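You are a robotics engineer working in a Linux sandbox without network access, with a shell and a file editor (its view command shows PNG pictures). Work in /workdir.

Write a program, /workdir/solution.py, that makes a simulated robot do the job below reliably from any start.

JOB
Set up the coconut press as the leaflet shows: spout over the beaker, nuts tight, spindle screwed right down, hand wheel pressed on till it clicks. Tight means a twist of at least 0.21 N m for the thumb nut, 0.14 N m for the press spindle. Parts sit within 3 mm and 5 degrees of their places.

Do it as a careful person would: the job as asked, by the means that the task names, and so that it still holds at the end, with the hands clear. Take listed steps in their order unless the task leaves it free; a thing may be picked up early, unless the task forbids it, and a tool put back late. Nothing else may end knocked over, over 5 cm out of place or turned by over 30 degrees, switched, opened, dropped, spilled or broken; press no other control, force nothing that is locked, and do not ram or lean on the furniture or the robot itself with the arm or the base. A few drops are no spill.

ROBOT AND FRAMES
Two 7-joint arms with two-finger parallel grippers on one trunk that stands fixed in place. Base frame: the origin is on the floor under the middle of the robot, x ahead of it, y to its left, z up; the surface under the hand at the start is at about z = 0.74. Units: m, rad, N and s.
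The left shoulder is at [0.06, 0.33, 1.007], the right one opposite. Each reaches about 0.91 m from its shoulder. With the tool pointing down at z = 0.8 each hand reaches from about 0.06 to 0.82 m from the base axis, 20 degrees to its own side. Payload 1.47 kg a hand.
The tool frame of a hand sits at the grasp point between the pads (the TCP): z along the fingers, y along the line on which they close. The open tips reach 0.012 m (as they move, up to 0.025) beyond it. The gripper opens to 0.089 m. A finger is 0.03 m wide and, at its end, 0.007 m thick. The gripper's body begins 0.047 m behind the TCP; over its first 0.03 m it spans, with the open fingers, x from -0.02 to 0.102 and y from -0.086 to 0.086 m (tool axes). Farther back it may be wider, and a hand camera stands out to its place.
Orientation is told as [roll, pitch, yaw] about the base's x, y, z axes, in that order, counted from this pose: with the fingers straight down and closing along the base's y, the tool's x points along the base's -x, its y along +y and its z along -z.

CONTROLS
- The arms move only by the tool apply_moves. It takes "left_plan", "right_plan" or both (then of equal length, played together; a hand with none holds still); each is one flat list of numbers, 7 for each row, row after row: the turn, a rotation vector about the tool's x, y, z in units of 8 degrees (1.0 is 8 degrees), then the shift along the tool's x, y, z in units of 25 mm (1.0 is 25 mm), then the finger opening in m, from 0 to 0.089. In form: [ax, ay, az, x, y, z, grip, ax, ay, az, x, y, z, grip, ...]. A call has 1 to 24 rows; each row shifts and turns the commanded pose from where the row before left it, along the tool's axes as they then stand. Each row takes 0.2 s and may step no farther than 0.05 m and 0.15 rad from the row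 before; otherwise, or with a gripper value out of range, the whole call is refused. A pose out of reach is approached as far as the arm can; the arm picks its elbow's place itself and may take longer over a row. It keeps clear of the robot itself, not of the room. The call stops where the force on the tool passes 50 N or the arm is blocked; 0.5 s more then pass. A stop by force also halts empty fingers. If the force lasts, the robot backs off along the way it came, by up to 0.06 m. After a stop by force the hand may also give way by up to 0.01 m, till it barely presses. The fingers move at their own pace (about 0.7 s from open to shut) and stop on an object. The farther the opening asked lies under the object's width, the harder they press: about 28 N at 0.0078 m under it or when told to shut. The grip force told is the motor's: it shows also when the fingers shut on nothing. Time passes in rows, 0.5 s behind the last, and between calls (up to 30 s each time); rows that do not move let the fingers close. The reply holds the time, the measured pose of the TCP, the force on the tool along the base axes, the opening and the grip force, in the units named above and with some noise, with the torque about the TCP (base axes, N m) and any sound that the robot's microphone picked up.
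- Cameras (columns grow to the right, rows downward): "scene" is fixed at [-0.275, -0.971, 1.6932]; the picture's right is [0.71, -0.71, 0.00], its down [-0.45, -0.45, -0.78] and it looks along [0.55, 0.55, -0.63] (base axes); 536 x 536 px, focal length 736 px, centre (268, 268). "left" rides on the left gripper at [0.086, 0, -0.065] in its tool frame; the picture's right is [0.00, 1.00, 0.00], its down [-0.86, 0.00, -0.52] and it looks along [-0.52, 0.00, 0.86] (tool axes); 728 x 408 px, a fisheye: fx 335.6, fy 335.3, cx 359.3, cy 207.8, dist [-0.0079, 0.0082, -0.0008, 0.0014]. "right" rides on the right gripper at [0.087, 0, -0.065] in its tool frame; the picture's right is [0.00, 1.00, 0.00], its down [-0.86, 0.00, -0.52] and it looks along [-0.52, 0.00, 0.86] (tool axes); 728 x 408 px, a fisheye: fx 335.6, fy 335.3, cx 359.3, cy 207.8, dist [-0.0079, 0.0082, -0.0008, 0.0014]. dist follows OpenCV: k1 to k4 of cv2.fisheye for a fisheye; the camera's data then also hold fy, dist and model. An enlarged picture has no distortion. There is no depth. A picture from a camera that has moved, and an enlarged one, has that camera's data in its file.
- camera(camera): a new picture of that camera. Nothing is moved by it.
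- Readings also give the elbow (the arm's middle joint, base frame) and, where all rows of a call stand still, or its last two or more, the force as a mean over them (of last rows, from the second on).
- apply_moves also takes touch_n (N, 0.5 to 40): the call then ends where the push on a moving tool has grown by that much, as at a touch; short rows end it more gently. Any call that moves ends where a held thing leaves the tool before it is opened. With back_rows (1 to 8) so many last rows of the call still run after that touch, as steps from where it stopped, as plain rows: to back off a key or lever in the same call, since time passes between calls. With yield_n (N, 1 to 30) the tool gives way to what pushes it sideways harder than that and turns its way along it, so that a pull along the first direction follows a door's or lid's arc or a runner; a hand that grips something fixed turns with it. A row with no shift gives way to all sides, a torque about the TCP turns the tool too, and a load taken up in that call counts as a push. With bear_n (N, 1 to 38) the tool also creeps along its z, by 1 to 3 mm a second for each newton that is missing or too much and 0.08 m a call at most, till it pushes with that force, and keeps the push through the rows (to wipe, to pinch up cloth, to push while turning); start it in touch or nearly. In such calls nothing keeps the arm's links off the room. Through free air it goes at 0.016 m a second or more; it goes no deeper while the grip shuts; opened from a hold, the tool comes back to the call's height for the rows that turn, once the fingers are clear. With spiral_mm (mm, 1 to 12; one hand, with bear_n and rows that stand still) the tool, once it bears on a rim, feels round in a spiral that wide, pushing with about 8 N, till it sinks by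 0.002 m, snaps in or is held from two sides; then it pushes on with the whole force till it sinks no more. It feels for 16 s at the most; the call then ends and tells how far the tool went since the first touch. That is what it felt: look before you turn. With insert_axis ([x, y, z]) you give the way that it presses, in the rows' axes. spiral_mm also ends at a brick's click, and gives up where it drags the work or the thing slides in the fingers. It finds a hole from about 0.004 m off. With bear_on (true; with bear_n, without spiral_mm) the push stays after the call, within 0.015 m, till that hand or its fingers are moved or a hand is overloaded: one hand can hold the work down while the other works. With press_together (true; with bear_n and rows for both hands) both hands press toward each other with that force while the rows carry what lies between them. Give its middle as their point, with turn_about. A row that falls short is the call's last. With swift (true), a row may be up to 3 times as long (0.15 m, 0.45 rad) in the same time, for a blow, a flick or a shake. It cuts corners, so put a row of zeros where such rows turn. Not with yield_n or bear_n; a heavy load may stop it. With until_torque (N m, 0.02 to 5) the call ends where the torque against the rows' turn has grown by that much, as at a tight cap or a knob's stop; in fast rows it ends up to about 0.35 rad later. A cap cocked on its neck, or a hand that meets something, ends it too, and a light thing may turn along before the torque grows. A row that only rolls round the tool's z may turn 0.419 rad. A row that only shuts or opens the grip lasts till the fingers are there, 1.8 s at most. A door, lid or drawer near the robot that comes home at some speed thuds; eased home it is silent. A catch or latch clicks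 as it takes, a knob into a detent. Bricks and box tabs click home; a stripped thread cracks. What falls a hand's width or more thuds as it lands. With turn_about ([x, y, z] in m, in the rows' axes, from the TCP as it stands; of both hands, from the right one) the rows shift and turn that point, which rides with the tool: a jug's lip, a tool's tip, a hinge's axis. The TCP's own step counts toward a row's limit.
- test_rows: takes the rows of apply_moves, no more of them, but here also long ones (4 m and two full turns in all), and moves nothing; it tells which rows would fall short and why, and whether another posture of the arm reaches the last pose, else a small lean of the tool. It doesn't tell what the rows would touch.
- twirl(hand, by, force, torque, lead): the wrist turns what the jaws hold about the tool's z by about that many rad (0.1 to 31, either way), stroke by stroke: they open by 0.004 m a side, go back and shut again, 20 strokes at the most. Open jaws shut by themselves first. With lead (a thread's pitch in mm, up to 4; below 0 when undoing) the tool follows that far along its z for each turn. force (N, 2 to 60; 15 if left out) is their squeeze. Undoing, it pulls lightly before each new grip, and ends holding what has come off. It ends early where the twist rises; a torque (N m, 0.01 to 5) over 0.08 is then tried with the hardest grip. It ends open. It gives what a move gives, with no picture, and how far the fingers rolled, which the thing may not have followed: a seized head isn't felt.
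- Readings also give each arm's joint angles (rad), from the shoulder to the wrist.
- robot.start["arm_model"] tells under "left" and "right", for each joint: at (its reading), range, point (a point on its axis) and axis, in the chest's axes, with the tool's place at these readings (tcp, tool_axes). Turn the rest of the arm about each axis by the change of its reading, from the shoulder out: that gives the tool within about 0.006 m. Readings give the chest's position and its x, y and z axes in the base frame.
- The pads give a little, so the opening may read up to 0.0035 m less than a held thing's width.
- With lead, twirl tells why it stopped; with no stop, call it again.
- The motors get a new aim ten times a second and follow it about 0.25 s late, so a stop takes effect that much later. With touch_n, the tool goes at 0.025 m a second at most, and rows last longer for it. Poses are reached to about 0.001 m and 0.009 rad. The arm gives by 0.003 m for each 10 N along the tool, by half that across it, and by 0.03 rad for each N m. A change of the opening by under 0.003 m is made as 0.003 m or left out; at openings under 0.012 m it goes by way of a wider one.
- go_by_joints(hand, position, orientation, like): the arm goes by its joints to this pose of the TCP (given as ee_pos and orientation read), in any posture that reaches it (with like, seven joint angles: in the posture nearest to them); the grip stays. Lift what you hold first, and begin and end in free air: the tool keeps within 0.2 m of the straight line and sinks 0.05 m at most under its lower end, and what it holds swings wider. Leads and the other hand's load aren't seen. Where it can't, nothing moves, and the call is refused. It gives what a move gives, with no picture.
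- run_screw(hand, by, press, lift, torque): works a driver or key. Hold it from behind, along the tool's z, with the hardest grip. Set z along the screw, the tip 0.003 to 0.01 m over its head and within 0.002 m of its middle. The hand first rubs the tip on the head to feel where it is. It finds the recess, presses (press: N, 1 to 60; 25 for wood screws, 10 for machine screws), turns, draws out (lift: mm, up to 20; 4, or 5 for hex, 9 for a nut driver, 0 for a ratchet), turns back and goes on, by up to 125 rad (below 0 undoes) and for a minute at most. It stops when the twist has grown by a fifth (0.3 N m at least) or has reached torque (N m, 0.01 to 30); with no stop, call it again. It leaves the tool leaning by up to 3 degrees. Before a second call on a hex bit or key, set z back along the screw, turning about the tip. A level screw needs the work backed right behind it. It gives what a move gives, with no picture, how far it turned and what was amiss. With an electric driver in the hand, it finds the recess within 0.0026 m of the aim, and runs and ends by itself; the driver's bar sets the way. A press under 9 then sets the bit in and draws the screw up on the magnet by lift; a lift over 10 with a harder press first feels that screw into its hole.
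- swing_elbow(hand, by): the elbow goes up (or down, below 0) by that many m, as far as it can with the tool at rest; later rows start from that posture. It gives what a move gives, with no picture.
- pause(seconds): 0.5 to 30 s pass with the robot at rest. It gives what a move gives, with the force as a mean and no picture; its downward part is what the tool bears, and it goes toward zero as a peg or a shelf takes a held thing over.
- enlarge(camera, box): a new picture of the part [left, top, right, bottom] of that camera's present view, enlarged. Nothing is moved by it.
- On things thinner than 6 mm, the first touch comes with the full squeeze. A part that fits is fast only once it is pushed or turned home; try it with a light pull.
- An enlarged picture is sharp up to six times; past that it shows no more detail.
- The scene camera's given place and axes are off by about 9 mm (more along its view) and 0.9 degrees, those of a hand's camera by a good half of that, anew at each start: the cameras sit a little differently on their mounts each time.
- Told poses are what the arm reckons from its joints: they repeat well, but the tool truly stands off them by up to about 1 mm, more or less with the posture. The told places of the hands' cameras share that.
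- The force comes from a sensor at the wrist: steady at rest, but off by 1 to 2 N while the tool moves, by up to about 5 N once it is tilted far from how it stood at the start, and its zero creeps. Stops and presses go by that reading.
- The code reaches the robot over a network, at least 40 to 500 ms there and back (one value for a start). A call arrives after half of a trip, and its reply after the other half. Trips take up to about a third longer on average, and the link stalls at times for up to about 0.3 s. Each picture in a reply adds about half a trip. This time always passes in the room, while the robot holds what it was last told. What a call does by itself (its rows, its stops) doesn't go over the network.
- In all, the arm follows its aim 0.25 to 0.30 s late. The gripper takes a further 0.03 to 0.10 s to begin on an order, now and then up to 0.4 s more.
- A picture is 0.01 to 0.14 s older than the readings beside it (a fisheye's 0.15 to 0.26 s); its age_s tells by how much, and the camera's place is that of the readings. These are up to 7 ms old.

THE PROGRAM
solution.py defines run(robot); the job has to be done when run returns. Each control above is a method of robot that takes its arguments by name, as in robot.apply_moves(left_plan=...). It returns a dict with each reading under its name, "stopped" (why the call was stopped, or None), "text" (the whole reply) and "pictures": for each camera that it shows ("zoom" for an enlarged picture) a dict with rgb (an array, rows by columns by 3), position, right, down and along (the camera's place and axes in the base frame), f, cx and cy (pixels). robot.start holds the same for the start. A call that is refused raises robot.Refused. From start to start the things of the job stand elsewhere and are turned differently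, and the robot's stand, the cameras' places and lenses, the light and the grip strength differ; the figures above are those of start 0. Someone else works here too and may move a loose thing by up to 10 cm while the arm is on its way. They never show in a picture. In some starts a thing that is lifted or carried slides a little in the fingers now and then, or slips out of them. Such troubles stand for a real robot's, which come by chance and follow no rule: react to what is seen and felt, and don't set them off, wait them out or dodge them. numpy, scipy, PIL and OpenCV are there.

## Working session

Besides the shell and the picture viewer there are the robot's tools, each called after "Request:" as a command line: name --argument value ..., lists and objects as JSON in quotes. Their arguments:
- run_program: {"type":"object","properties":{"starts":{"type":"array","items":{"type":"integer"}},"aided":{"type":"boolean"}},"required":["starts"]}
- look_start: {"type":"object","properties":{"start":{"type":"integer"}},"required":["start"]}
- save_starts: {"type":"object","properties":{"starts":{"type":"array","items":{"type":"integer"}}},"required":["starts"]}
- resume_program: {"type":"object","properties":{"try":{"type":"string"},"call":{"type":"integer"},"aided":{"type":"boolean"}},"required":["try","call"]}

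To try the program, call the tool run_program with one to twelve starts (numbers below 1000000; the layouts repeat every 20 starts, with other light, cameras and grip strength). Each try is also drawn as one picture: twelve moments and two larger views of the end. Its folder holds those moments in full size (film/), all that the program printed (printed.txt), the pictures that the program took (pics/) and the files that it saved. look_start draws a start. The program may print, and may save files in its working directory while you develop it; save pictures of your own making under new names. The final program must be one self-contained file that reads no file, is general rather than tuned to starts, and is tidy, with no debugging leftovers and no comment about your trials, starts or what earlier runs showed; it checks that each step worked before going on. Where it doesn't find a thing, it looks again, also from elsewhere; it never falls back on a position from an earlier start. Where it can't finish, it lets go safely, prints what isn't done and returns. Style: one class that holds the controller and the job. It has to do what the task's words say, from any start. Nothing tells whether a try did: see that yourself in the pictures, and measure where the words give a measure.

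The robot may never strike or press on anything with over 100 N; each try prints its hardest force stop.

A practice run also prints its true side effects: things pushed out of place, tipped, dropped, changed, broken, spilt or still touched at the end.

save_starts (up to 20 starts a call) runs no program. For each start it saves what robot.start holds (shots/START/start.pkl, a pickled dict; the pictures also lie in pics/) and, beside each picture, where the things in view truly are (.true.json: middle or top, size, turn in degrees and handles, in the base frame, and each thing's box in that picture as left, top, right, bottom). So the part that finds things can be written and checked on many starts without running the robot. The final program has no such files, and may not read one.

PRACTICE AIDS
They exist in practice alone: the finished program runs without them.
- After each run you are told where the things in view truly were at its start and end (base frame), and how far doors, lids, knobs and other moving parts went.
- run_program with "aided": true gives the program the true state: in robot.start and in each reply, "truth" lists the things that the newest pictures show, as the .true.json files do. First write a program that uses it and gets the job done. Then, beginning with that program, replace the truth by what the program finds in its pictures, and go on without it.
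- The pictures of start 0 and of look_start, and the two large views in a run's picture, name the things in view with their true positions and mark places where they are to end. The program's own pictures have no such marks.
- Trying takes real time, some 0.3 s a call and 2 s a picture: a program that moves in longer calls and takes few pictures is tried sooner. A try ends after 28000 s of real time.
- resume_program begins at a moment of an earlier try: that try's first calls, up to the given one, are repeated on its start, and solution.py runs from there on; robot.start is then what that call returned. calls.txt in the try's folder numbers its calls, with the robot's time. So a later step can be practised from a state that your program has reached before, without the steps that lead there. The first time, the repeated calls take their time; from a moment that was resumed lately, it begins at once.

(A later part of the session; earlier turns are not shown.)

```bash
cd /workdir && cat src/c_vision.py
```

```text
# ------------------------------------------------------------------------------- pictures

def camera_pose(picture):
    pose = shift(*picture["position"])
    axes = np.column_stack([picture["right"], picture["down"], picture["along"]])
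    pose[:3, :3] = Rotation.from_matrix(axes).as_matrix()
    return pose


def find_edges(rgb):
    """A picture's gradients and, for each pixel, the nearest edge's distance and direction."""
    smooth = 100 * np.log(cv2.GaussianBlur(np.float32(rgb), (0, 0), 1.0) + 40)
    gx, gy = (cv2.Sobel(smooth, cv2.CV_32F, *order, scale=1 / 8) for order in ((1, 0), (0, 1)))
    size = np.hypot(gx, gy).max(2)
    floor = max(0.55, 2.2 * np.percentile(size[size > 1e-3], 35))
    thin = cv2.Canny(np.int16(gx * 100), np.int16(gy * 100), 100 * floor, 190 * floor,
                     L2gradient=True)
    direction = ((gx + 1j * gy) ** 2).sum(2)
    direction /= np.abs(direction) + 1e-9
    gap, nearest = ndimage.distance_transform_edt(thin == 0, return_indices=True)
    return SimpleNamespace(gx=gx, gy=gy, floor=floor, gap=np.float32(gap),
                           direction=direction[tuple(nearest)])


def make_view(picture, pose, blockers=()):
    """A picture with its lens, its camera's pose and the solids known to be in front of it."""
    fisheye = picture.get("model") == "fisheye"
    return SimpleNamespace(
        rgb=np.asarray(picture["rgb"]), edges=find_edges(picture["rgb"]),
        pose=pose, blockers=list(blockers),
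        focal=np.array([picture["f"], picture.get("fy", picture["f"])]),
        centre=np.array([picture["cx"], picture["cy"]]) - 0.5,
        distortion=np.asarray(picture["dist"]) if fisheye else None)


def behind(views, solids):
    return [SimpleNamespace(**{**vars(view), "blockers": view.blockers + solids})
            for view in views]


def project(view, points):
    local = (np.asarray(points) - view.pose[:3, 3]) @ view.pose[:3, :3]
    if view.distortion is None:
        flat = local[..., :2] / np.maximum(local[..., 2:], 1e-4)
    else:
        radius = np.linalg.norm(local[..., :2], axis=-1, keepdims=True) + 1e-12
        angle = np.arctan2(radius, local[..., 2:])
        bent = angle * np.polyval([*view.distortion[::-1], 1], angle ** 2)
        flat = local[..., :2] / radius * bent
    return flat * view.focal + view.centre


def on_plane(view, pixels, z):
    """Where the rays of pixels meet a level plane, as complex numbers x + iy."""
    flat = (pixels - view.centre) / view.focal
    ahead = np.ones(len(flat))
    if view.distortion is not None:
        bent = np.linalg.norm(flat, axis=1) + 1e-9
        ahead = bent / np.tan(bent / np.polyval([*view.distortion[::-1], 1], bent ** 2))
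    rays, eye = np.c_[flat, ahead] @ view.pose[:3, :3].T, view.pose[:3, 3]
    return (eye + rays * (z - eye[2]) / np.minimum(rays[:, 2:], -1e-3)) @ [1, 1j, 0]


def in_picture(view, pixels, margin=3):
    size = np.array(view.rgb.shape[1::-1])
    return ((pixels >= margin) & (pixels <= size - 1 - margin)).all(-1)


def frame_around(view, solids):
    """A square part of the picture that holds some solids; None if it is too wide to enlarge."""
    size = np.array(view.rgb.shape[1::-1])
    pixels = project(view, edge_points(solids)).clip(0, size)
    side = int(np.clip(np.ptp(pixels, axis=0).max() + 70, 180, size[1]))
    corner = np.clip((pixels.min(0) + pixels.max(0) - side) / 2, 0, size - side).astype(int)
    farthest = np.linalg.norm((np.abs(corner + side / 2 - view.centre) + side / 2) / view.focal)
    return np.r_[corner, corner + side].tolist() if farthest < 61 * DEG else None


def sample(image, pixels):
    grid = np.asarray(pixels, np.float32).reshape(len(pixels), -1, 2)
    values = cv2.remap(image, grid, None, cv2.INTER_LINEAR, borderMode=cv2.BORDER_REPLICATE)
    return values.reshape(*np.shape(pixels)[:-1], *image.shape[2:])


def visible_outline(view, shape, pose, spacing):
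    """The points and directions of a part's outline that the view shows, in the part's frame."""
    eye = view.pose[:3, 3]
    own_eye = apply(inverse(pose), eye)
    points, tangents = outline([solid for solid in shape if solid.drawn], own_eye, spacing)
    world = apply(pose, points)
    keep = in_picture(view, project(view, world)) & ~hidden_by(shape, points, own_eye)
    keep[keep] = ~hidden_by(view.blockers, world[keep], eye)
    return points[keep], tangents[keep]


def project_outline(view, poses, points, tangents):
    """Pixels and unit normals (as complex numbers) of an outline, for one pose or many."""
    axes, origin = np.swapaxes(poses[..., :3, :3], -1, -2), poses[..., None, :3, 3]
    pixels = project(view, points @ axes + origin)
    along = project(view, (points + 0.1 * MM * tangents) @ axes + origin) - pixels
    normals = along[..., 1] - 1j * along[..., 0]
    return pixels, normals / (np.abs(normals) + 1e-12)


def pixel_size(view, pose):
    """The length that a pixel spans at a pose."""
    local = apply(inverse(view.pose), pose[:3, 3])
    depth = local[2] if view.distortion is None else np.linalg.norm(local)
    return max(depth, 0.02) / view.focal[0]


def edge_support(view, poses, points, tangents, tolerance):
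    """For each pose, how many points of an outline lie on edges that run the same way."""
    edges = view.edges
    width, scores = max(1.0, tolerance / pixel_size(view, poses[len(poses) // 2])), []
    for chunk in np.array_split(poses, 1 + len(poses) * len(points) // 200000):
        pixels, normals = project_outline(view, chunk, points, tangents)
        inside = in_picture(view, pixels)
        column, row = np.moveaxis(np.rint(pixels * inside[..., None]).astype(int), -1, 0)
        aligned = (edges.direction[row, column] * np.conj(normals) ** 2).real
        near = np.exp(-0.5 * (edges.gap[row, column] / width) ** 2)
        scores.append((aligned * aligned * aligned * near * inside).sum(1))
    return np.concatenate(scores)


def match(views, shape, poses, tolerance, spacing=2.5 * MM):
    """For each of some neighbouring poses, the share of the outline that lies on edges."""
    poses = np.asarray(poses)
    middle, support, total = poses[len(poses) // 2], np.zeros(len(poses)), 0.02 / spacing
    weights = np.array([pixel_size(view, middle) for view in views]) ** -4.0
    for view, weight in zip(views, weights / weights.max(initial=0)):
        points, tangents = visible_outline(view, shape, middle, spacing)
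        support += weight * edge_support(view, poses, points, tangents, tolerance)
        total += weight * len(points)
    return support / total


def edge_offsets(view, pixels, normals, reach):
    """How far along its normal each pixel is from the likeliest edge; NaN where none is."""
    edges = view.edges
    steps = np.arange(-np.ceil(reach) - 1, np.ceil(reach) + 1.1, 0.5)
    unit = np.c_[normals.real, normals.imag]
    probes = pixels[:, None] + steps[:, None] * unit[:, None]
    gx, gy = sample(edges.gx, probes), sample(edges.gy, probes)
    nx, ny = unit.T[:, :, None, None]
    across = ndimage.gaussian_filter1d(np.linalg.norm(gx * nx + gy * ny, axis=2), 1.0, axis=1)
    along = np.linalg.norm(gx * ny - gy * nx, axis=2)[:, 1:-1]
    before, here, after = across[:, :-2], across[:, 1:-1], across[:, 2:]
    peaks = (here > before) & (here >= after) & (here > 1.5 * edges.floor) & (here > 1.5 * along)
    merit = peaks * here ** 0.3 * np.exp(-(steps[1:-1] / reach) ** 2)
    best = np.arange(len(pixels)), merit.argmax(1)
    bend = np.minimum((before - 2 * here + after)[best], -1e-9)
    offsets = steps[1:-1][best[1]] + 0.25 * (before - after)[best] / bend
    return np.where(merit[best] > 0, offsets, np.nan)


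def align(views, shape, poses_for, spread, reaches, start=0.0):
    """The parameters that lay a shape's outline on the edges of all views.

    poses_for turns parameters into the shape's pose in each view; spread says how far each
    parameter may be expected to lie from zero; reaches are the search widths, round by round.
    """
    spread = np.asarray(spread, float)
    values = start / spread
    for reach in reaches:
        poses = poses_for(values * spread)
        varied = [poses_for((values + 0.01 * step) * spread) for step in np.eye(len(spread))]
        slopes, misses, widths = [], [], []
        for index, (view, pose) in enumerate(zip(views, poses)):
            points, tangents = visible_outline(view, shape, pose, 2.5 * pixel_size(view, pose))
            if len(points) == 0:
                continue
            pixels, normals = project_outline(view, pose, points, tangents)
            width = max(1.5, reach / pixel_size(view, pose))
            offsets = edge_offsets(view, pixels, normals, width)
            found = np.isfinite(offsets)
            moved = np.array([project(view, apply(other[index], points)) for other in varied])
            slope = ((moved - pixels) * np.c_[normals.real, normals.imag]).sum(2).T / 0.01
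            slopes.append(slope[found])
            misses.append(offsets[found])
            widths.append(np.full(found.sum(), width))
        if not slopes:
            break
        slope, miss, width = np.vstack(slopes), np.concatenate(misses), np.concatenate(widths)
        change = np.zeros(len(spread))
        for _ in range(6):
            weight = 1 / (width ** 2 + (3 * (miss - slope @ change)) ** 2)
            change = np.linalg.solve(slope.T * weight @ slope + np.eye(len(spread)),
                                     slope.T * weight @ miss - values)
        values += change
    return values * spread


def best_nearby(views, shape, guesses, span, step):
    """The best of some guesses, each tried at every step within a span around it."""
    count = round(span / step)
    offsets = np.array([shift(x * step, y * step) for x, y in
                        itertools.product(range(-count, count + 1), repeat=2)])
    poses = [offsets @ guess for guess in guesses]
    scores = [match(views, shape, some, 0.6 * step, max(step, 2.5 * MM)) for some in poses]
    return np.concatenate(poses)[np.argmax(scores)]


def best_turn(views, shape, pose):
    """A round part's pose, turned about its axis to where its corners lie on edges."""
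    corners = [SimpleNamespace(**{**vars(solid), "drawn": not solid.round}) for solid in shape]
    poses = np.array([pose @ turn(z=yaw * DEG) for yaw in np.arange(0, 360, 0.5)])
    scores = [match(views, corners, some, 0.7 * MM) for some in np.split(poses, 24)]
    return poses[np.argmax(scores)]


def settle(views, shape, pose, spread, reach=3 * MM):
    """A pose fitted to the edges, and its score; spread is in mm and degrees, in base axes."""
    centre = shift(*(pose @ shape[0].frame)[:3, 3])
    free = np.flatnonzero(spread)

    def poses_for(values):
        step = np.zeros(6)
        step[free] = values
        return [centre @ nudge(step) @ inverse(centre) @ pose] * max(1, len(views))

    spread = (np.array(spread) * np.repeat([MM, DEG], 3))[free]
    fitted = poses_for(align(views, shape, poses_for, spread, np.geomspace(reach, 0.6 * MM, 6)))[0]
    return fitted, match(views, shape, [fitted], 0.7 * MM)[0]


def settle_in_hand(view, shape, tool, hold, squash):
    """A held part's pose in the tool frame, and its score: it may have sunk, or even swivelled.

    squash is the share of its width by which the fingers press a soft part in.
    """
    pads = shift(z=15 * MM)

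    def hold_for(values):
        return pads @ nudge(values[:6]) @ inverse(pads) @ hold @ turn(z=values[6])

    def poses_for(values):
        return [tool @ np.diag([1, 1 - squash * (1 + values[7]), 1, 1]) @ hold_for(values)]

    def fit(sideways, pitches, play, give):
        slides = np.array([[x * MM, 0, z * MM, 0, pitch * DEG, 0, 0, 0] for x in sideways
                           for z in range(-12, 13, 2) for pitch in pitches])
        scores = match([view], shape, [poses_for(slide)[0] for slide in slides], 1.2 * MM)
        spread = [play, MM, 3 * MM, 0.003, 20 * play, 0.01, 0.02, give]
        values = align([view], shape, poses_for, spread, np.geomspace(2.5 * MM, 0.5 * MM, 7),
                       slides[scores.argmax()])
        return hold_for(values), match([view], shape, poses_for(values), 0.7 * MM)[0]

    sunk = fit([0], [0], 0.05 * MM, 0.2)
    swivelled = fit(range(-8, 9, 2), range(-15, 16, 3), 5 * MM, 0.005)
    return swivelled if swivelled[1] > 1.3 * sunk[1] else sunk


def calibrate(views, base):
    """A hand camera's offset from its told pose, and the base's pose, from views all round it."""
    spread = np.array([5 * MM, 5 * MM, 0.02, *[4 * MM] * 3, *[0.008] * 3])
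    shape = SHAPES["base"]

    def poses_for(values):
        return [view.pose @ inverse(view.pose @ nudge(values[3:])) @ base
                @ standing(*values[:2], 0, values[2]) for view in views]

    def score(values):
        return np.mean([match([view], shape, [pose], 0.7 * MM)
                        for view, pose in zip(views, poses_for(values))])

    def misses(values):
        offsets = (poses_for(values * spread) - seen)[:, :3, 3]
        return np.r_[(offsets / [MM, MM, 6 * MM]).ravel(), values]

    heights = [raised(base, z * MM) for z in (-10, 0, 10)]
    seen = np.array([best_nearby([view], shape, heights, 20 * MM, 2 * MM) for view in views])
    rough = least_squares(misses, np.zeros(9)).x * spread
    fits = [align(views, shape, poses_for, spread, np.geomspace(reach, 0.6 * MM, 8), rough)
            for reach in (2.5 * MM, 5 * MM)]
    best = max(fits, key=score)
    return nudge(best[3:]), base @ standing(*best[:2], 0, best[2]), score(best)


# -------------------------------------------------------------------------- finding parts

CELL = 0.003
GRID = np.mgrid[0.18:0.95:CELL, -0.78:0.78:CELL]
COLOURS = {
    "red": lambda hue, rich, light: (np.cos(hue - 2 * DEG) > 0.96) & (rich > 0.38),
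    "teal": lambda hue, rich, light: (np.cos(hue - 180 * DEG) > 0.8) & (rich > 0.35),
    "brass": lambda hue, rich, light: (np.cos(hue - 45 * DEG) > 0.92) & (rich > 0.28),
    "black": lambda hue, rich, light: (light < 0.6) & (rich < 0.45),
    "pale": lambda hue, rich, light: (light > 0.6) & (rich < 0.35),
}
PAINT = {"bar": "red", "beaker": "teal", "nut": "brass", "wheel": "black", "cake": "pale"}
YAWS = {"holder": range(0, 90, 6), "dish": range(0, 90, 3), "bar": (-2, 0, 2)}
YAW_STEPS = {"bar": 5, "pan": 90}
LEVEL, FREE = (3, 3, 0, 0, 0, 3), (3, 3, 3, 5, 5, 5)
STANDING = ("bar", "pan", "basket", "plate", "wheel", "beaker", "cake", "first nut", "second nut",
            "holder")


def least_score(name):
    """The share of a thing's outline that a view must show; shiny things show less of theirs."""
    return {"spindle": 0.17, "pan": 0.26}.get(name, 0.3)


def colour_mask(view, colour):
    smooth = cv2.GaussianBlur(np.float32(view.rgb), (0, 0), 1.0) + 3
    hue, rich, light = cv2.split(cv2.cvtColor(smooth, cv2.COLOR_RGB2HSV))
    return np.float32(COLOURS[colour](hue * DEG, rich, light / np.percentile(light, 75)))


def silhouette(view, solids):
    mask = np.zeros(view.rgb.shape[:2], np.uint8)
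    for solid in solids:
        pixels = project(view, edge_points([solid]))
        if in_picture(view, pixels).any():
            cv2.fillConvexPoly(mask, cv2.convexHull(np.int32(pixels.clip(-5000, 5000))), 1)
    return mask


def showing(views, pose):
    """The three nearest of the views that have a place in their picture."""
    views = [view for view in views if in_picture(view, project(view, pose[:3, 3]))]
    return sorted(views, key=lambda view: pixel_size(view, pose))[:3]


def table_map(views, images, height):
    """The views' images, laid on the grid at a height above the table and blended."""
    points = np.c_[GRID[0].ravel(), GRID[1].ravel(), np.full(GRID[0].size, TABLE_Z + height)]
    total, weights = 0, 0.02
    for view, image in zip(views, images):
        eye, pixels = view.pose[:3, 3], project(view, points).reshape(*GRID[0].shape, 2)
        steep = ((eye[2] - TABLE_Z) / np.linalg.norm(points - eye, axis=1)) ** 8
        free = sample(cv2.dilate(silhouette(view, view.blockers), np.ones((5, 5))), pixels) == 0
        weight = steep.reshape(free.shape) * in_picture(view, pixels) * free
        total, weights = total + weight * sample(image, pixels), weights + weight
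    return np.float32(total / weights)


def peaks_of(scores, count):
    cells = np.argwhere((scores == ndimage.maximum_filter(scores, 9)) & (scores > 1e-3))
    return sorted(map(tuple, cells), key=lambda cell: -scores[cell])[:count]


def patches_like(table, shape, yaws, count):
    """The poses at which a map is high within a shape's level section and low around it."""
    offsets = np.mgrid[-55:56, -55:56, 0:1].reshape(3, -1).T * CELL
    scores = []
    for yaw in yaws:
        beyond = distance_to(placed(shape, turn(z=yaw * DEG)), offsets).reshape(111, 111)
        inside, border = beyond < 0, (beyond > CELL) & (beyond < 0.02)
        scores.append(cv2.filter2D(table, -1, inside / inside.sum() - border / border.sum(),
                                   borderType=cv2.BORDER_CONSTANT))
    best = np.argmax(scores, 0)
    return [standing(GRID[0][cell], GRID[1][cell], yaw=yaws[best[cell]] * DEG)
            for cell in peaks_of(np.max(scores, 0), count)]


def red_slabs(views, slab, count):
    """Likely poses, but for half turns, of a red box that lies on the table."""
    red = table_map(views, [colour_mask(view, "red") for view in views], 2 * slab.half[2])
    return patches_like(red, placed([slab], inverse(slab.frame)), range(0, 180, 3), count)


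def lying(place, height=11.5, tilt=81):
    """The pose of the spindle with its middle at a height over a place on the table."""
    return place @ shift(z=height * MM) @ turn(y=tilt * DEG) @ shift(z=-36.5 * MM)


def glittering_spots(views, count):
    """Likely places of the lying spindle: it is full of fine detail, unlike the table."""
    detail = []
    for view in views:
        edges = view.edges
        bend = cv2.Sobel(edges.gx.mean(2), -1, 1, 0) + cv2.Sobel(edges.gy.mean(2), -1, 0, 1)
        blur = MM * view.focal[0] / (view.pose[2, 3] - TABLE_Z)
        sharp = cv2.GaussianBlur(np.float32(np.abs(bend) > 8 * edges.floor), (0, 0), blur)
        detail.append(np.minimum(1.5 * sharp, 1))
    busy = table_map(views, detail, 12 * MM)
    long_lines = np.maximum(*[cv2.morphologyEx(cv2.dilate(busy, None), cv2.MORPH_OPEN,
                                               np.ones(size)) for size in ((1, 35), (35, 1))])
    plain = placed([*SHAPES["spindle"][:2], tube(7, 0, 43)], lying(np.eye(4), 0, 90))
    return patches_like(np.maximum(busy - long_lines, 0), plain, range(0, 360, 10), count)


def ring_centres(views, shape, height, count):
    """Likely poses of a round part: every edge votes for the centres of the rims it may be on."""
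    votes = np.zeros(GRID[0].shape)
    for view in views:
        rows, columns = np.nonzero((view.edges.gap == 0) & (silhouette(view, view.blockers) == 0))
        along = 1j * np.sqrt(view.edges.direction[rows, columns])
        pixels = np.c_[columns, rows]
        for solid in [solid for solid in shape[:2] if solid.round and solid.drawn]:
            z = TABLE_Z + height + solid.frame[2, 3] + solid.half[2] - solid.bevel / 2
            points = on_plane(view, pixels, z)
            steps = on_plane(view, pixels + np.c_[along.real, along.imag], z) - points + 1e-12
            for radius, side in itertools.product(
                    {solid.half[0] - solid.bevel / 2, solid.bore} - {0}, (1j, -1j)):
                centres = points + side * radius * steps / np.abs(steps)
                cells = np.rint((np.c_[centres.real, centres.imag] - GRID[:, 0, 0]) / CELL)
                cells = cells[((cells >= 0) & (cells < votes.shape)).all(1)]
                np.add.at(votes, tuple(cells.astype(int).T), 1)
    around = ndimage.gaussian_filter(votes, 4)
    scores = (ndimage.gaussian_filter(votes, 0.8) - around) / np.sqrt(around + 1)
    return [standing(GRID[0][cell], GRID[1][cell], TABLE_Z + height)
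            for cell in peaks_of(scores, count)]


def find_base(views):
    """The base's pose and score: the red foot gives its place, the edges its quarter turn."""
    found = [(None, 0)]
    for slab in red_slabs(views, FOOT[0], 1):
        guesses = [slab @ turn(z=(quarter + slight) * DEG) @ shift(y=-FOOT[0].frame[1, 3])
                   for quarter in (0, 90, 180, 270) for slight in (-3, 0, 3)]
        near = showing(views, slab)
        pose = best_nearby(near, SHAPES["base"], guesses, 12 * MM, 4 * MM)
        found.append(settle(near, SHAPES["base"], pose, LEVEL, 5 * MM))
    return found[-1]


def find_leaflet(views):
    """The pose of the leaflet's board, which faces the robot from the back of the table."""
    points, tangents = outline(SHAPES["leaflet"], np.zeros(3), 25 * MM)

    def best(poses):
        support = sum(edge_support(view, np.array(poses), points, tangents, 3 * MM)
                      for view in views)
        return poses[support.argmax()]

    rough = best([standing(x, y, yaw=yaw * DEG) for x in np.arange(0.5, 0.9, 0.006)
                  for y in np.arange(-0.3, 0.31, 0.1) for yaw in np.arange(-24, 25, 1.5)])
    return best([rough @ standing(x * MM, y * MM, 0, yaw * DEG) for y in range(-300, 301, 4)
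                 for x in (-4, 0, 4) for yaw in (-1, 0, 1)])


def paint_share(view, what, pose):
    """How well the colour at a pose suits a kind of thing, from 0.4 to 1."""
    if what not in PAINT:
        return 1
    area = silhouette(view, placed(SHAPES[what], pose))
    return min(1, 0.4 + 2 * cv2.mean(colour_mask(view, PAINT[what]), area)[0])


def refine(views, what, guess, spread=LEVEL):
    """A thing's pose near a guess, and its score by edges and colour."""
    pose, score = settle(views, SHAPES[what], guess, spread)
    if what == "pan":
        pose, score = settle(views, SHAPES[what], best_turn(views, SHAPES[what], pose), spread, MM)
    return pose, score * paint_share(views[0], what, pose)


def find_standing(views, what):
    """The pose and score of the likeliest thing of a kind that stands on the table."""
    shape, found = SHAPES[what], [(None, 0)]
    guesses = (red_slabs(views, shape[1], 2) if what == "bar" else
               ring_centres(views, shape, 4 * MM * (what == "cake"), 6))
    for guess in guesses:
        near = showing(views, guess)
        if near and distance_to(near[0].blockers, apply(guess, [[0, 0, 8 * MM]])) > 7 * MM:
            turned = [guess @ turn(z=yaw * DEG) for yaw in YAWS.get(what, [0])]
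            found.append(refine(near, what, best_nearby(near, shape, turned, 4 * MM, 2 * MM)))
    return max(found, key=lambda fit: fit[1])


def ways_to_rest(what, place, tilt, step):
    """The poses of a part that is tipped by an angle and rests on a place, turned step by step."""
    if what == "spindle":
        return [lying(place @ turn(z=yaw * DEG)) for yaw in range(0, 360, step)]
    tipped = turn(x=tilt * DEG) @ shift(z=-SHAPES[what][0].frame[2, 3])
    tipped = raised(tipped, -lowest(placed(SHAPES[what], tipped)))
    alike = tilt % 180 == 0 and what not in ("bar", "pan")
    return [place @ turn(z=yaw * DEG) @ tipped for yaw in range(0, 360, 360 if alike else step)]


def likely_spots(views, what, last, radius):
    """Where a part may have come to rest, whichever way up, within a radius of its last pose."""
    if what == "spindle":
        return glittering_spots(views, 2)
    shape, solids, found = SHAPES[what], views[0].blockers, []
    for x, y in GRID[:, ::12, ::12].reshape(2, -1).T:
        place = standing(x, y)
        near = showing(views, place)[:2] if apart(place, last) < radius else []
        for tilt in RESTING_TILTS[what] if near else []:
            guesses = ways_to_rest(what, at_height(place, floor_under(solids, x, y)), tilt,
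                                   YAW_STEPS.get(what, 18))
            pose = best_nearby(near, shape, guesses, 18 * MM, 4.5 * MM)
            found.append((pose, match(near, shape, [pose], 2.5 * MM)[0], near))
    found = [refine(near, what, pose) for pose, _, near in sorted(found, key=lambda f: -f[1])[:20]]
    spots = []
    for pose, score in sorted(found, key=lambda fit: -fit[1]):
        spot = standing(*(pose @ shape[0].frame)[:2, 3])
        if score > 0.2 and all(apart(spot, other) > 0.015 for other in spots):
            spots.append(spot)
    return spots[:3]


def find_fallen(views, what, spot):
    """A part's pose and score in enlarged views of a spot; it may lean on something there."""
    def explained(fit):
        shown = sum(len(visible_outline(view, shape, fit[0], MM)[0]) for view in views)
        return (fit[1] - 0.3) * shown

    shape, solids, found = SHAPES[what], views[0].blockers, []
    around = complex(*spot[:2, 3]) + np.r_[0, 0.02 * np.exp(1j * np.arange(6))]
    floors = {floor_under(solids, point.real, point.imag) for point in around}
    for floor, tilt in itertools.product(floors, RESTING_TILTS[what]):
        for askew in (0, -15, 15, -30, 30):
            if 0 <= tilt + askew <= 180:
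                guesses = ways_to_rest(what, at_height(spot, floor), tilt + askew,
                                       4 if what == "bar" else 15)
                guess = best_nearby(views, shape, guesses, 12 * MM, 2 * MM)
                leaning = settle(views, shape, guess, FREE, 6 * MM)[0]
                pose, score = refine(views, what, leaning, FREE)
                found += [(pose, 0.87 * score)] + [refine(views, what, guess)] * (askew == 0)
    found = [fit for fit in found if is_resting(placed(shape, fit[0]), solids)]
    return max(found, key=explained, default=(None, 0))


def find_spindle(views):
    """The lying spindle's pose and score in enlarged views; either end may lie on something."""
    shape, found = SHAPES["spindle"], [(None, 0)]
    for spot, flip, propped in itertools.product(
            glittering_spots(views, 1), (0, 180), ((), (16, 74), (13.5, 88))):
        guesses = [lying(spot @ turn(z=(flip + yaw) * DEG), *propped) for yaw in range(-9, 10, 3)]
        if propped and clearance(placed(shape, guesses[3]), views[0].blockers) > 8 * MM:
            continue
        pose = best_nearby(views, shape, guesses, 8 * MM, MM)
        pose, score = settle(views, shape, pose, LEVEL, 1.5 * MM)
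        if not propped or clearance(placed(shape, raised(pose, -3 * MM)), views[0].blockers) < -MM:
            found.append((pose, score))
    return max(found, key=lambda fit: fit[1])
```

```bash
cd /workdir && cat src/d_arm.py src/e_motion.py
```

```text
# -------------------------------------------------------------------------------- the arms

HANDS = {"left": 1, "right": -1}
OPEN = 0.089
TRAVEL_Z, REST_Z = 1.04, 1.07
ELBOW_UP = np.array([0, 0, 0, 1.6, 0, 1.3, 0])
POSE_SCATTER = np.diag([0.35 * MM] * 3 + [0.003] * 3) ** 2


def tool_pose(state, hand):
    pose = shift(*state[f"{hand}_ee_pos"])
    pose[:3, :3] = Rotation.from_euler("xyz", state[f"{hand}_orientation"]).as_matrix()
    return pose @ turn(y=np.pi)


def describe_arm(start, hand):
    model, picture, aim = start["arm_model"][hand], start["pictures"][hand], tool_pose(start, hand)
    chest, tool = np.array(start["chest position"]), shift(*model["tcp"])
    tool[:3, :3] = np.transpose(model["tool_axes"])
    return SimpleNamespace(
        side=HANDS[hand], chest=chest, shoulder=chest + model["point"][0], tool=tool,
        points=np.array(model["point"]), axes=np.array(model["axis"]),
        joints=np.array(model["at"]), limits=np.array(model["range"]),
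        lens=make_view(picture, None), mount=inverse(aim) @ camera_pose(picture),
        correction=np.eye(4), aim=aim, doubt=POSE_SCATTER, grip=OPEN)


def forward(arm, joints):
    """The tool pose and each joint's point and axis."""
    pose, points, axes = shift(*arm.chest), [], []
    for point, axis, angle in zip(arm.points, arm.axes, joints - arm.joints):
        points.append(apply(pose, point))
        axes.append(pose[:3, :3] @ axis)
        link = turn(*axis * angle)
        link[:3, 3] = point - link[:3, :3] @ point
        pose = pose @ link
    return pose @ arm.tool, np.array(points), np.array(axes)


def bearing(arm, point):
    return np.arctan2(point[1] - arm.shoulder[1], point[0] - arm.shoulder[0])


def split_pose(arm, pose):
    """A tool pose as position, tilt from plumb and roll against the arm's own direction."""
    axis = np.cross([0, 0, -1], pose[:3, 2])
    tilt = axis * lean(pose) / (np.linalg.norm(axis) + 1e-12)
    roll = wrap(heading(turn(*-tilt) @ pose) - bearing(arm, pose[:3, 3]))
    return np.array([*pose[:3, 3], *tilt[:2], roll])


def join_pose(arm, x, y, z, tilt_x, tilt_y, roll):
    upright = pointing_down(0, 0, 0, roll + bearing(arm, (x, y)))
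    return shift(x, y, z) @ turn(tilt_x, tilt_y) @ upright


def rest_pose(arm):
    return join_pose(arm, 0.36, 0.52 * arm.side, REST_Z, 0, 0, 0)


def solve_arm(arm, pose):
    """Elbow-up joint angles and joint points for a tool pose; None where it is out of reach."""
    joints = ELBOW_UP.copy()
    joints[0] = -arm.side * bearing(arm, pose[:3, 3])
    joints[6] = arm.side * split_pose(arm, pose)[5]
    for _ in range(25):
        tool, points, axes = forward(arm, joints)
        error = np.r_[pose[:3, 3] - tool[:3, 3], rotation_vector(pose @ inverse(tool))]
        if np.linalg.norm(error) < 0.5 * MM:
            return joints, points
        jacobian = np.c_[np.cross(axes, tool[:3, 3] - points), axes].T * [1, 1, 0, 1, 1, 1, 1]
        step = jacobian.T @ np.linalg.solve(jacobian @ jacobian.T + 1e-5 * np.eye(6), error)
        joints = joints + step / max(1, np.abs(step).max() / 0.5)
    return None


def joint_room(arm, joints):
    """How far a posture is from the joints' ends, a straight elbow and a straight wrist."""
    ends = np.minimum(joints - arm.limits[:, 0], arm.limits[:, 1] - joints)
    return min(ends[:6].min() - 0.1, ends[6] - 0.25, joints[3] - 0.7, joints[5] - 0.4)


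def within_reach(arm, pose, spare=0.0):
    """The pose, drawn toward the shoulder as far as is needed to reach it with ease."""
    wrist = apply(pose, [0, 0, -0.247]) - arm.shoulder
    away = np.linalg.norm(wrist[:2])
    excess = max(0, away + spare - 0.076 - np.sqrt(0.636 ** 2 - wrist[2] ** 2))
    return shift(*-wrist[:2] / away * excess) @ pose


def backed_off(arm, pose):
    return within_reach(arm, pose @ shift(z=-0.075))


def column(arm, pose, top=TRAVEL_Z):
    """Poses from a pose up to a height, as plumb as the arm's reach allows."""
    heights = np.linspace(pose[2, 3], top, int(np.ceil(max(0, top - pose[2, 3]) / 0.045)) + 1)
    return [pose, *[within_reach(arm, at_height(pose, z)) for z in heights[1:]]]


def lookout(arm, place, yaw, aside=0.02):
    """A pose high up, from which the hand's camera sees a place from one side."""
    return within_reach(arm, pointing_down(*place[:2, 3], TRAVEL_Z, yaw) @ shift(x=aside), 0.02)


def straight_path(arm, start, end, step):
    """Poses from start to end, one a row, rolling the way that the wrist's range allows."""
    a, b = split_pose(arm, start), split_pose(arm, end)
    swing = np.linalg.norm((b - a)[3:5]) + abs(
        b[5] - a[5] + wrap(bearing(arm, b) - bearing(arm, a)))
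    count = int(np.ceil(max(1, np.linalg.norm((b - a)[:3]) / step, swing / 0.13)))
    while True:
        path = [join_pose(arm, *values) for values in np.linspace(a, b, count + 1)]
        if all(np.linalg.norm(rotation_vector(inverse(p) @ q)) < 0.14
               for p, q in zip(path, path[1:])):
            return path[1:]
        count += 1


def strain(arm, tool, gap, solids, load=()):
    """How awkward a tool pose is; infinite where it is out of reach or hits something."""
    solved = arm.side * tool[1, 3] > -0.3 and solve_arm(arm, tool)
    if not solved or joint_room(arm, solved[0]) < 0:
        return np.inf
    joints, points = solved
    pads, body = placed(fingers(gap)[:4], tool), placed(fingers(gap)[4:] + GRIPPER, tool)
    close = clearance(pads + placed(load, tool), solids, 0.012)
    if close < MM or lowest(pads) < TABLE_Z + MM or lowest(body) < TABLE_Z + 0.01:
        return np.inf
    wide = clearance(body + rod(points[3], points[5], 55), solids)
    if wide < 4 * MM:
        return np.inf
    return (np.exp(-joint_room(arm, joints) / 0.15) + np.exp(-close / (4 * MM))
            + 3 * np.exp(-wide / 0.01) + 0.02 * joints[6] ** 2 + max(0, -arm.side * tool[1, 3]))


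# --------------------------------------------------------------------------------- the job

SURVEY_LINES = (0.5, 0.4, 0.58)
TOUCH = 4
SEATED = 2.5 * MM
SEARCH = [0j, *[radius * MM * np.exp(2j * np.pi * index / count)
                for radius, count in ((1.1, 6), (2.2, 10)) for index in range(count)]]
RELAY_COST = 2.5
MOST_LEAN = 65
ATTEMPTS, MOVES = 6, 5


class Trouble(Exception):
    """A step went wrong and is worth another try."""


class DeadEnd(Exception):
    """The job can't go on."""


class CoconutPress:
    """The controller and the job. One hand works at a time while the other waits at its side."""

    def __init__(self, robot):
        self.robot = robot
        self.state = robot.start
        self.arms = {hand: describe_arm(robot.start, hand) for hand in HANDS}
        self.hand = "left"
        self.load = None
        self.poses = {}
        self.unsure = {"spindle"}
        self.fitted = []
        self.shunned = []
        self.table = None
        self.heard = ""

    # ------------------------------------------------------------------------- moving

    @property
    def arm(self):
        return self.arms[self.hand]

    @property
    def tool(self):
        return tool_pose(self.state, self.hand)

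    def reading(self, what):
        return np.array(self.state[f"{self.hand}_{what}"])

    def solids(self, *without):
        return [solid for name, pose in self.poses.items() if name not in without
                for solid in placed(shape_of(name), pose)]

    def carried(self, tool):
        return placed(shape_of(self.load.name), tool @ self.load.hold) if self.load else []

    def is_gripping(self):
        return self.reading("finger_force") > 0.8 and self.reading("finger_gap") > 1.5 * MM

    def is_holding(self):
        return (self.load and self.is_gripping()
                and abs(self.reading("finger_gap") - self.load.grasp.width) < 3.5 * MM)

    def track_aim(self, aim=None):
        """Keeps a Kalman estimate of the commanded pose, from which the next rows count."""
        arm, tool = self.arm, self.tool
        if aim is None or np.linalg.norm((tool - aim)[:3, 3]) > 5 * MM:
            arm.aim, arm.doubt = tool, 4 * POSE_SCATTER
            return
        carry = np.eye(6)
        carry[:3, 3:] = np.cross((aim - arm.aim)[:3, 3], np.eye(3))
        doubt = carry @ arm.doubt @ carry.T + 0.02 * POSE_SCATTER
        gain = doubt @ inverse(doubt + POSE_SCATTER)
        step = gain @ np.r_[(tool - aim)[:3, 3], rotation_vector(tool @ inverse(aim))]
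        arm.aim = shift(*aim[:3, 3]) @ nudge(step) @ shift(*-aim[:3, 3]) @ aim
        arm.doubt = doubt - gain @ doubt

    def follow(self, path, **options):
        """Moves through the poses of a path; tells whether it got to the end unstopped."""
        alarms = 0
        while path:
            poses, plan = path[:24], []
            for before, after in zip([self.arm.aim, *poses], poses):
                step = inverse(before) @ after
                plan += [*rotation_vector(step) / (8 * DEG), *step[:3, 3] / 0.025, self.arm.grip]
            options[f"{self.hand}_plan"] = np.round(plan, 6).tolist()
            self.state = self.robot.apply_moves(**options)
            self.heard += self.state.get("heard") or ""
            stopped = self.state["stopped"]
            self.track_aim(None if stopped else poses[-1])
            if not stopped:
                path = path[24:]
            elif "left the tool" in stopped and self.is_holding() and alarms < 4:
                alarms += 1
                path = path[np.argmin([np.linalg.norm(pose - self.tool) for pose in poses]):]
            else:
                return False
        return True

    def move(self, *waypoints, step=0.03, **options):
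        path = [pose for start, end in zip([self.arm.aim, *waypoints], waypoints)
                for pose in straight_path(self.arm, start, end, step)]
        return self.follow(path + path[-1:], **options)

    def go(self, *waypoints, step=0.025):
        """A move through free air, which has to arrive."""
        if not self.move(*waypoints, step=step):
            raise Trouble(self.state["stopped"])
        if np.linalg.norm((self.tool - waypoints[-1])[:3, 3]) > 0.01:
            raise Trouble("the arm fell short of its aim")

    def travel(self, goal):
        """Goes up, across at the lowest height that is clear of everything, and down."""
        solids, hand = self.solids(), fingers(self.arm.grip) + GRIPPER
        for top in (0, 0.93, TRAVEL_Z, TRAVEL_Z + 0.05, TRAVEL_Z + 0.1):
            up, down = column(self.arm, self.arm.aim, top), column(self.arm, goal, top)[::-1]
            if all(clearance(placed(hand, pose) + self.carried(pose), solids) > 0.018
                   for pose in straight_path(self.arm, up[-1], down[0], 0.02)):
                break
        if len(up) > 1:
            self.go(*up[1:])
        self.go(down[0], step=0.035)
        self.go(*down)

        self.arm.grip = opening
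        self.follow([self.arm.aim])

    def use(self, hand):
        if hand != self.hand:
            self.rest()
            self.hand = hand

    def rest(self):
        self.travel(rest_pose(self.arm))
        self.straighten()

    def straighten(self):
        """Brings the arm to its own side, with the elbow up and the wrist in mid range."""
        rest = rest_pose(self.arm)
        angles = Rotation.from_matrix((rest @ turn(y=np.pi))[:3, :3]).as_euler("xyz")
        self.state = self.robot.go_by_joints(
            hand=self.hand, position=rest[:3, 3].tolist(), orientation=angles.tolist(),
            like=solve_arm(self.arm, rest)[0].tolist())
        self.track_aim()
```

```bash
cd /workdir && cat src/f_seeing.py src/g_plan.py
```

```text
    # ------------------------------------------------------------------------- seeing

    def look(self, solids=None):
        """A view from the working hand's camera, enlarged on some solids if that pays."""
        arm = self.arm
        self.state = self.robot.pause(seconds=0.5)
        arm.lens.pose = self.tool @ arm.mount @ arm.correction
        frame = solids and frame_around(arm.lens, solids)
        if frame:
            picture = self.robot.enlarge(camera=self.hand, box=frame)["pictures"]["zoom"]
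        else:
            picture = self.robot.camera(camera=self.hand)["pictures"][self.hand]
        return make_view(picture, camera_pose(picture) @ arm.correction,
                         placed(fingers(self.reading("finger_gap")), self.tool))

    def look_from(self, pose, solids=None):
        self.travel(pose)
        if self.arm.grip != OPEN:
            self.set_grip(OPEN)
        return self.look(solids)

    def survey(self, x):
        """For each hand, views of its half of the table from a line across it."""
        views = {}
        for hand in sorted(HANDS, key=lambda other: other != self.hand):
            self.use(hand)
            side = self.arm.side
            views[hand] = [self.look_from(pointing_down(x, side * y, 1.06, side * 90 * DEG))
                           for y in (0.54, 0.33, 0.12)]
        return views

    def calibrate_camera(self):
        """Measures how the working hand's camera sits on its mount; returns the change."""
        for rolls in ((150, 80, -80, -150), (-125, -45, 45, 125), (160, 100, 0, -100, -160)):
            base = self.poses["base"]
            foot, shape = base @ FOOT[0].frame, placed(SHAPES["base"], base)
            yaws = bearing(self.arm, foot[:3, 3]) + np.multiply(rolls, self.arm.side * DEG)
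            views = [self.look_from(lookout(self.arm, foot, yaw, 0.05), shape) for yaw in yaws]
            change, base, score = calibrate(views, base)
            if score > 0.54:
                self.arm.correction = self.arm.correction @ change
                self.poses["base"] = base
                return change
        raise Trouble("the base doesn't look as it should from all sides")

    def take_stock(self, x):
        """Finds everything on the table."""
        self.poses = {}
        survey = self.survey(x)
        views = [view for hand in survey for view in survey[hand]]
        base, score = find_base(views)
        if score < 0.2:
            raise Trouble("the base was not found")
        self.poses["base"] = base
        for hand in reversed(survey):
            self.use(hand)
            change = self.calibrate_camera()
            for view in survey[hand]:
                view.pose = view.pose @ change
        self.poses["leaflet"] = find_leaflet(views)
        for name in STANDING:
            if not self.find(name, views) and name in PARTS:
                raise Trouble(f"the {name} was not found")
        under = at_height(self.poses["cake"], TABLE_Z)
        self.poses["dish"] = best_nearby(
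            showing(behind(views, self.solids()), under), SHAPES["dish"],
            [under @ turn(z=yaw * DEG) for yaw in YAWS["dish"]], 6 * MM, 3 * MM)
        self.table = cv2.convexHull(np.float32([pose[:2, 3] for pose in self.poses.values()]))
        self.poses["spindle"] = lying(glittering_spots(behind(views, self.solids()), 1)[0])

    def accept(self, name, pose, score):
        found = score > 1.15 * least_score(name)
        if found:
            self.poses[name] = pose
            self.unsure.discard(name)
        return found

    def find(self, name, views):
        """Seeks an upright thing in wide views, notes its pose and tells whether it is there."""
        return self.accept(name, *find_standing(behind(views, self.solids(name)), kind(name)))

    def look_around(self, current):
        """Looks over the table again, in case the press or a part that waits has been moved."""
        views, known = sum(self.survey(SURVEY_LINES[0]).values(), []), self.poses["base"]
        base, score = find_base(views)
        if score > max(0.2, 1.5 * settle(showing(views, known), SHAPES["base"], known, LEVEL)[1]):
            for name in ("base", *self.fitted):
                self.poses[name] = base @ inverse(known) @ self.poses[name]
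        for name in STANDING:
            if name not in (current, *self.fitted):
                self.find(name, views)

    def look_closely(self, spot, solids, yaws=(125, 235)):
        """Views of a spot from several sides, by a hand that gets there with ease."""
        if self.arm.side * spot[1, 3] < -0.1:
            self.use("left" if spot[1, 3] > 0 else "right")
        return [self.look_from(lookout(self.arm, spot, heading(spot) + yaw * DEG), solids)
                for yaw in yaws]

    def inspect(self, name, spot):
        """Looks whether a part lies at a spot, and notes how."""
        solids, size = self.solids(name), np.abs(edge_points(shape_of(name))).max() / MM
        spot = standing(*spot[:2, 3], floor_under(solids, *spot[:2, 3]), heading(spot))
        if name == "spindle":
            views = self.look_closely(spot, placed(SHAPES["spindle"], lying(spot)))
            pose, score = find_spindle(behind(views, solids))
        else:
            views = self.look_closely(spot, placed([tube(size, 0, 50)], spot))
            pose, score = find_fallen(behind(views, solids), kind(name), spot)
        return self.accept(name, pose, score)

    def find_again(self, name):
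        """Seeks a part where it was last, then around there, then all over the table."""
        def spots():
            yield last
            views = self.look_closely(last, None, (0, 120, 240))
            yield from likely_spots(behind(views, self.solids(name)), kind(name), last, 0.17)
            for x in SURVEY_LINES[:2]:
                views = sum(self.survey(x).values(), [])
                yield from likely_spots(behind(views, self.solids(name)), kind(name), last, np.inf)

        last = standing(*apply(self.poses[name], edge_points(shape_of(name))).mean(0)[:2],
                        yaw=heading(self.poses[name]))
        if not any(self.inspect(name, spot) for spot in spots()):
            raise DeadEnd(f"the {name} is nowhere to be seen")

    def measure(self, name, view, span=4 * MM, spread=LEVEL):
        """Corrects the pose of a thing that should be about where it is known to be."""
        views = behind([view], self.solids(name) + self.carried(self.tool))
        shape, known = shape_of(name), self.poses[name]
        fits = [settle(views, shape, guess, spread, 2 * MM)
                for guess in (known, best_nearby(views, shape, [known], span, MM))]
        pose, score = max(fits, key=lambda fit: fit[1])
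        if name == "pan" and name not in self.fitted:
            pose, score = settle(views, shape, best_turn(views, shape, pose), spread, MM)
        if score < least_score(name):
            raise Trouble(f"the {name} is not where it was")
        self.poses[name] = pose
        return score

    def look_at(self, name):
        return self.look(placed(shape_of(name), self.poses[name]))

    def measure_hold(self, view):
        load = self.load
        shape, view = shape_of(load.name), behind([view], self.solids())[0]
        squash = 1 - self.reading("finger_gap") / 2 / shape[0].half[1] if load.name == "cake" else 0
        hold, score = settle_in_hand(view, shape, self.tool, load.hold, squash)
        if score < least_score(load.name):
            raise Trouble(f"the {load.name} doesn't sit in the fingers as it should")
        load.hold = hold
        return score

    def seat(self, name):
        return self.poses[PARTS[name].parent] @ PARTS[name].seat

    def sits_at(self, name, seats, views):
        """Whether views show a part level in one of some seats; notes its pose if they show it."""
        shape, views = shape_of(name), behind(views, self.solids(name))
        guess = best_nearby(views, shape, seats, (12 if name == "cake" else 4) * MM, MM)
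        if name == "pan":
            guess = best_turn(views, shape, guess)
        pose, score = settle(views, shape, guess, LEVEL, 2 * MM)
        free, free_score = settle(views, shape, pose, FREE)
        askew = (name != "cake" and free_score > 1.15 * score
                 and (tilt_of(free) > 2.5 or abs((free - pose)[2, 3]) > SEATED))
        if (free_score if askew else score) < least_score(name):
            return False
        self.poses[name] = free if askew else pose
        self.unsure.discard(name)
        turned = name == "pan" and abs(heading(inverse(seats[0]) @ pose)) > 3 * DEG
        return apart(pose, seats[0]) < SEATED and not turned and not askew

    def is_seated(self, name, sunk=0.0):
        """Looks whether a part sits in its place and, where it seems not to, from two more sides.

        A threaded part is expected to have sunk by so much, but may sit anywhere on its thread.
        """
        seat, thread = self.seat(name), PARTS[name].thread
        shape = placed(shape_of(name), raised(seat, -sunk))
        if apart(self.tool, seat) < 0.1 and self.sits_at(name, [raised(seat, -sunk)],
                                                         [self.look(shape)]):
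            return True
        self.unsure.add(name)
        depths = np.linspace(0, thread.travel, 15) if thread else [0]
        return self.sits_at(name, [raised(seat, -depth) for depth in depths],
                            self.look_closely(seat, shape))

    # ----------------------------------------------------------------------- planning

    def in_press(self, name, pose):
        return np.linalg.norm((pose - self.seat(name))[:3, 3]) < 0.025

    def best_spin(self, name, pose, hand, grasp):
        """The least strain with which a hand can hold a part at a pose, and the spin for it."""
        arm, part, seated = self.arms[hand], PARTS[name], self.in_press(name, pose)
        solids = self.solids(name, "basket" if name == "cake" and seated else None)
        gap = grasp.release if seated else grasp.opening
        load, best = placed(shape_of(name)[:3], inverse(grasp.pose)), (np.inf, None)
        for spin in part.spins:
            tool = pose @ spin @ grasp.pose
            if tilt_of(tool) < 180 - MOST_LEAN:
                continue
            empty = [tool, tool @ shift(z=-0.035), *column(arm, backed_off(arm, tool))]
            laden = column(arm, raised(tool, part.free)) if seated else []
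            worst = sum(3 for other in self.shunned if np.linalg.norm(tool - other) < 0.5)
            for index, stop in enumerate(empty + laden):
                if worst < best[0]:
                    worst = max(worst, strain(arm, stop, gap, solids, load * (index > len(empty))))
            if worst < best[0]:
                best = worst, spin
        return best

    def best_move(self, name, source, goal, known, more_grasps=()):
        """The easiest way for one hand to bring a part from one pose to another, if any."""
        def end(pose, hand, grasp):
            key = pose.tobytes(), hand, id(grasp)
            if key not in known:
                known[key] = self.best_spin(name, pose, hand, grasp)
            return known[key]

        best = SimpleNamespace(cost=np.inf)
        for grasp, hand in itertools.product([*PARTS[name].grasps, *more_grasps], HANDS):
            cost = grasp.cost + 0.1 * (hand != self.hand)
            for pose in (goal, source) if self.in_press(name, goal) else (source, goal):
                cost += end(pose, hand, grasp)[0] if cost < best.cost else 0
            if cost < best.cost:
                best = SimpleNamespace(cost=cost, hand=hand, grasp=grasp, goal=goal,
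                                       take=end(source, hand, grasp)[1],
                                       give=end(goal, hand, grasp)[1])
        return best

    def free_places(self, name, near, tilt=0):
        """Poses in which a part could rest on a bare part of the table, the handiest first."""
        shape, solids = shape_of(name), self.solids(name)
        spots = np.array([(x, y, TABLE_Z + 5 * MM) for x, y in GRID[:, ::3, ::3].reshape(2, -1).T
                          if cv2.pointPolygonTest(self.table, (x, y), False) > 0])
        merits = (np.minimum(distance_to(solids, spots), 0.11) - 0.2 * np.abs(spots[:, 0] - 0.47)
                  - 0.1 * np.linalg.norm(spots[:, :2] - near[:2, 3], axis=1))
        for _ in range(10):
            spot = spots[merits.argmax()]
            merits[np.linalg.norm(spots - spot, axis=1) < 0.06] = -np.inf
            for place in ways_to_rest(kind(name), standing(*spot[:2]), tilt, 45):
                if clearance(placed(shape, place), solids) > 0.01:
                    yield place

    def plan_righting(self, name):
        """A move that puts a fallen part down upright, or at least nearer to it."""
        source, known, ways = self.poses[name], {}, FALLEN_GRASPS.get(kind(name), [])
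        for tilt in (0, 55 if name in ("bar", "plate") else 30, 90):
            if tilt < min(90, tilt_of(source) - 20) or tilt in RESTING_TILTS[kind(name)]:
                places = itertools.islice(self.free_places(name, source, tilt), 16 if tilt else 8)
                moves = [self.best_move(name, source, place, known, ways) for place in places]
                if any(np.isfinite(move.cost) for move in moves):
                    return min(moves, key=lambda move: move.cost)
        raise Trouble(f"the {name} has fallen so that no hand can right it")

    def plan(self, name):
        """The next move of a part: to its seat, or to a place from which that is much easier."""
        source, seat, known = self.poses[name], self.seat(name), {}
        if name != "spindle" and tilt_of(source) > 25:
            return self.plan_righting(name)
        best = self.best_move(name, source, seat, known)
        least = best.cost - RELAY_COST
        for index, place in enumerate(self.free_places(name, source) if least > 1 else []):
            if index >= 16 and np.isfinite(least):
                break
            onward = self.best_move(name, place, seat, known)
            if onward.cost < least:
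                move = self.best_move(name, source, place, known)
                if move.cost + onward.cost < least:
                    best, least = move, move.cost + onward.cost
        if np.isinf(least):
            raise Trouble(f"the {name} lies where no hand can take it")
        return best
```

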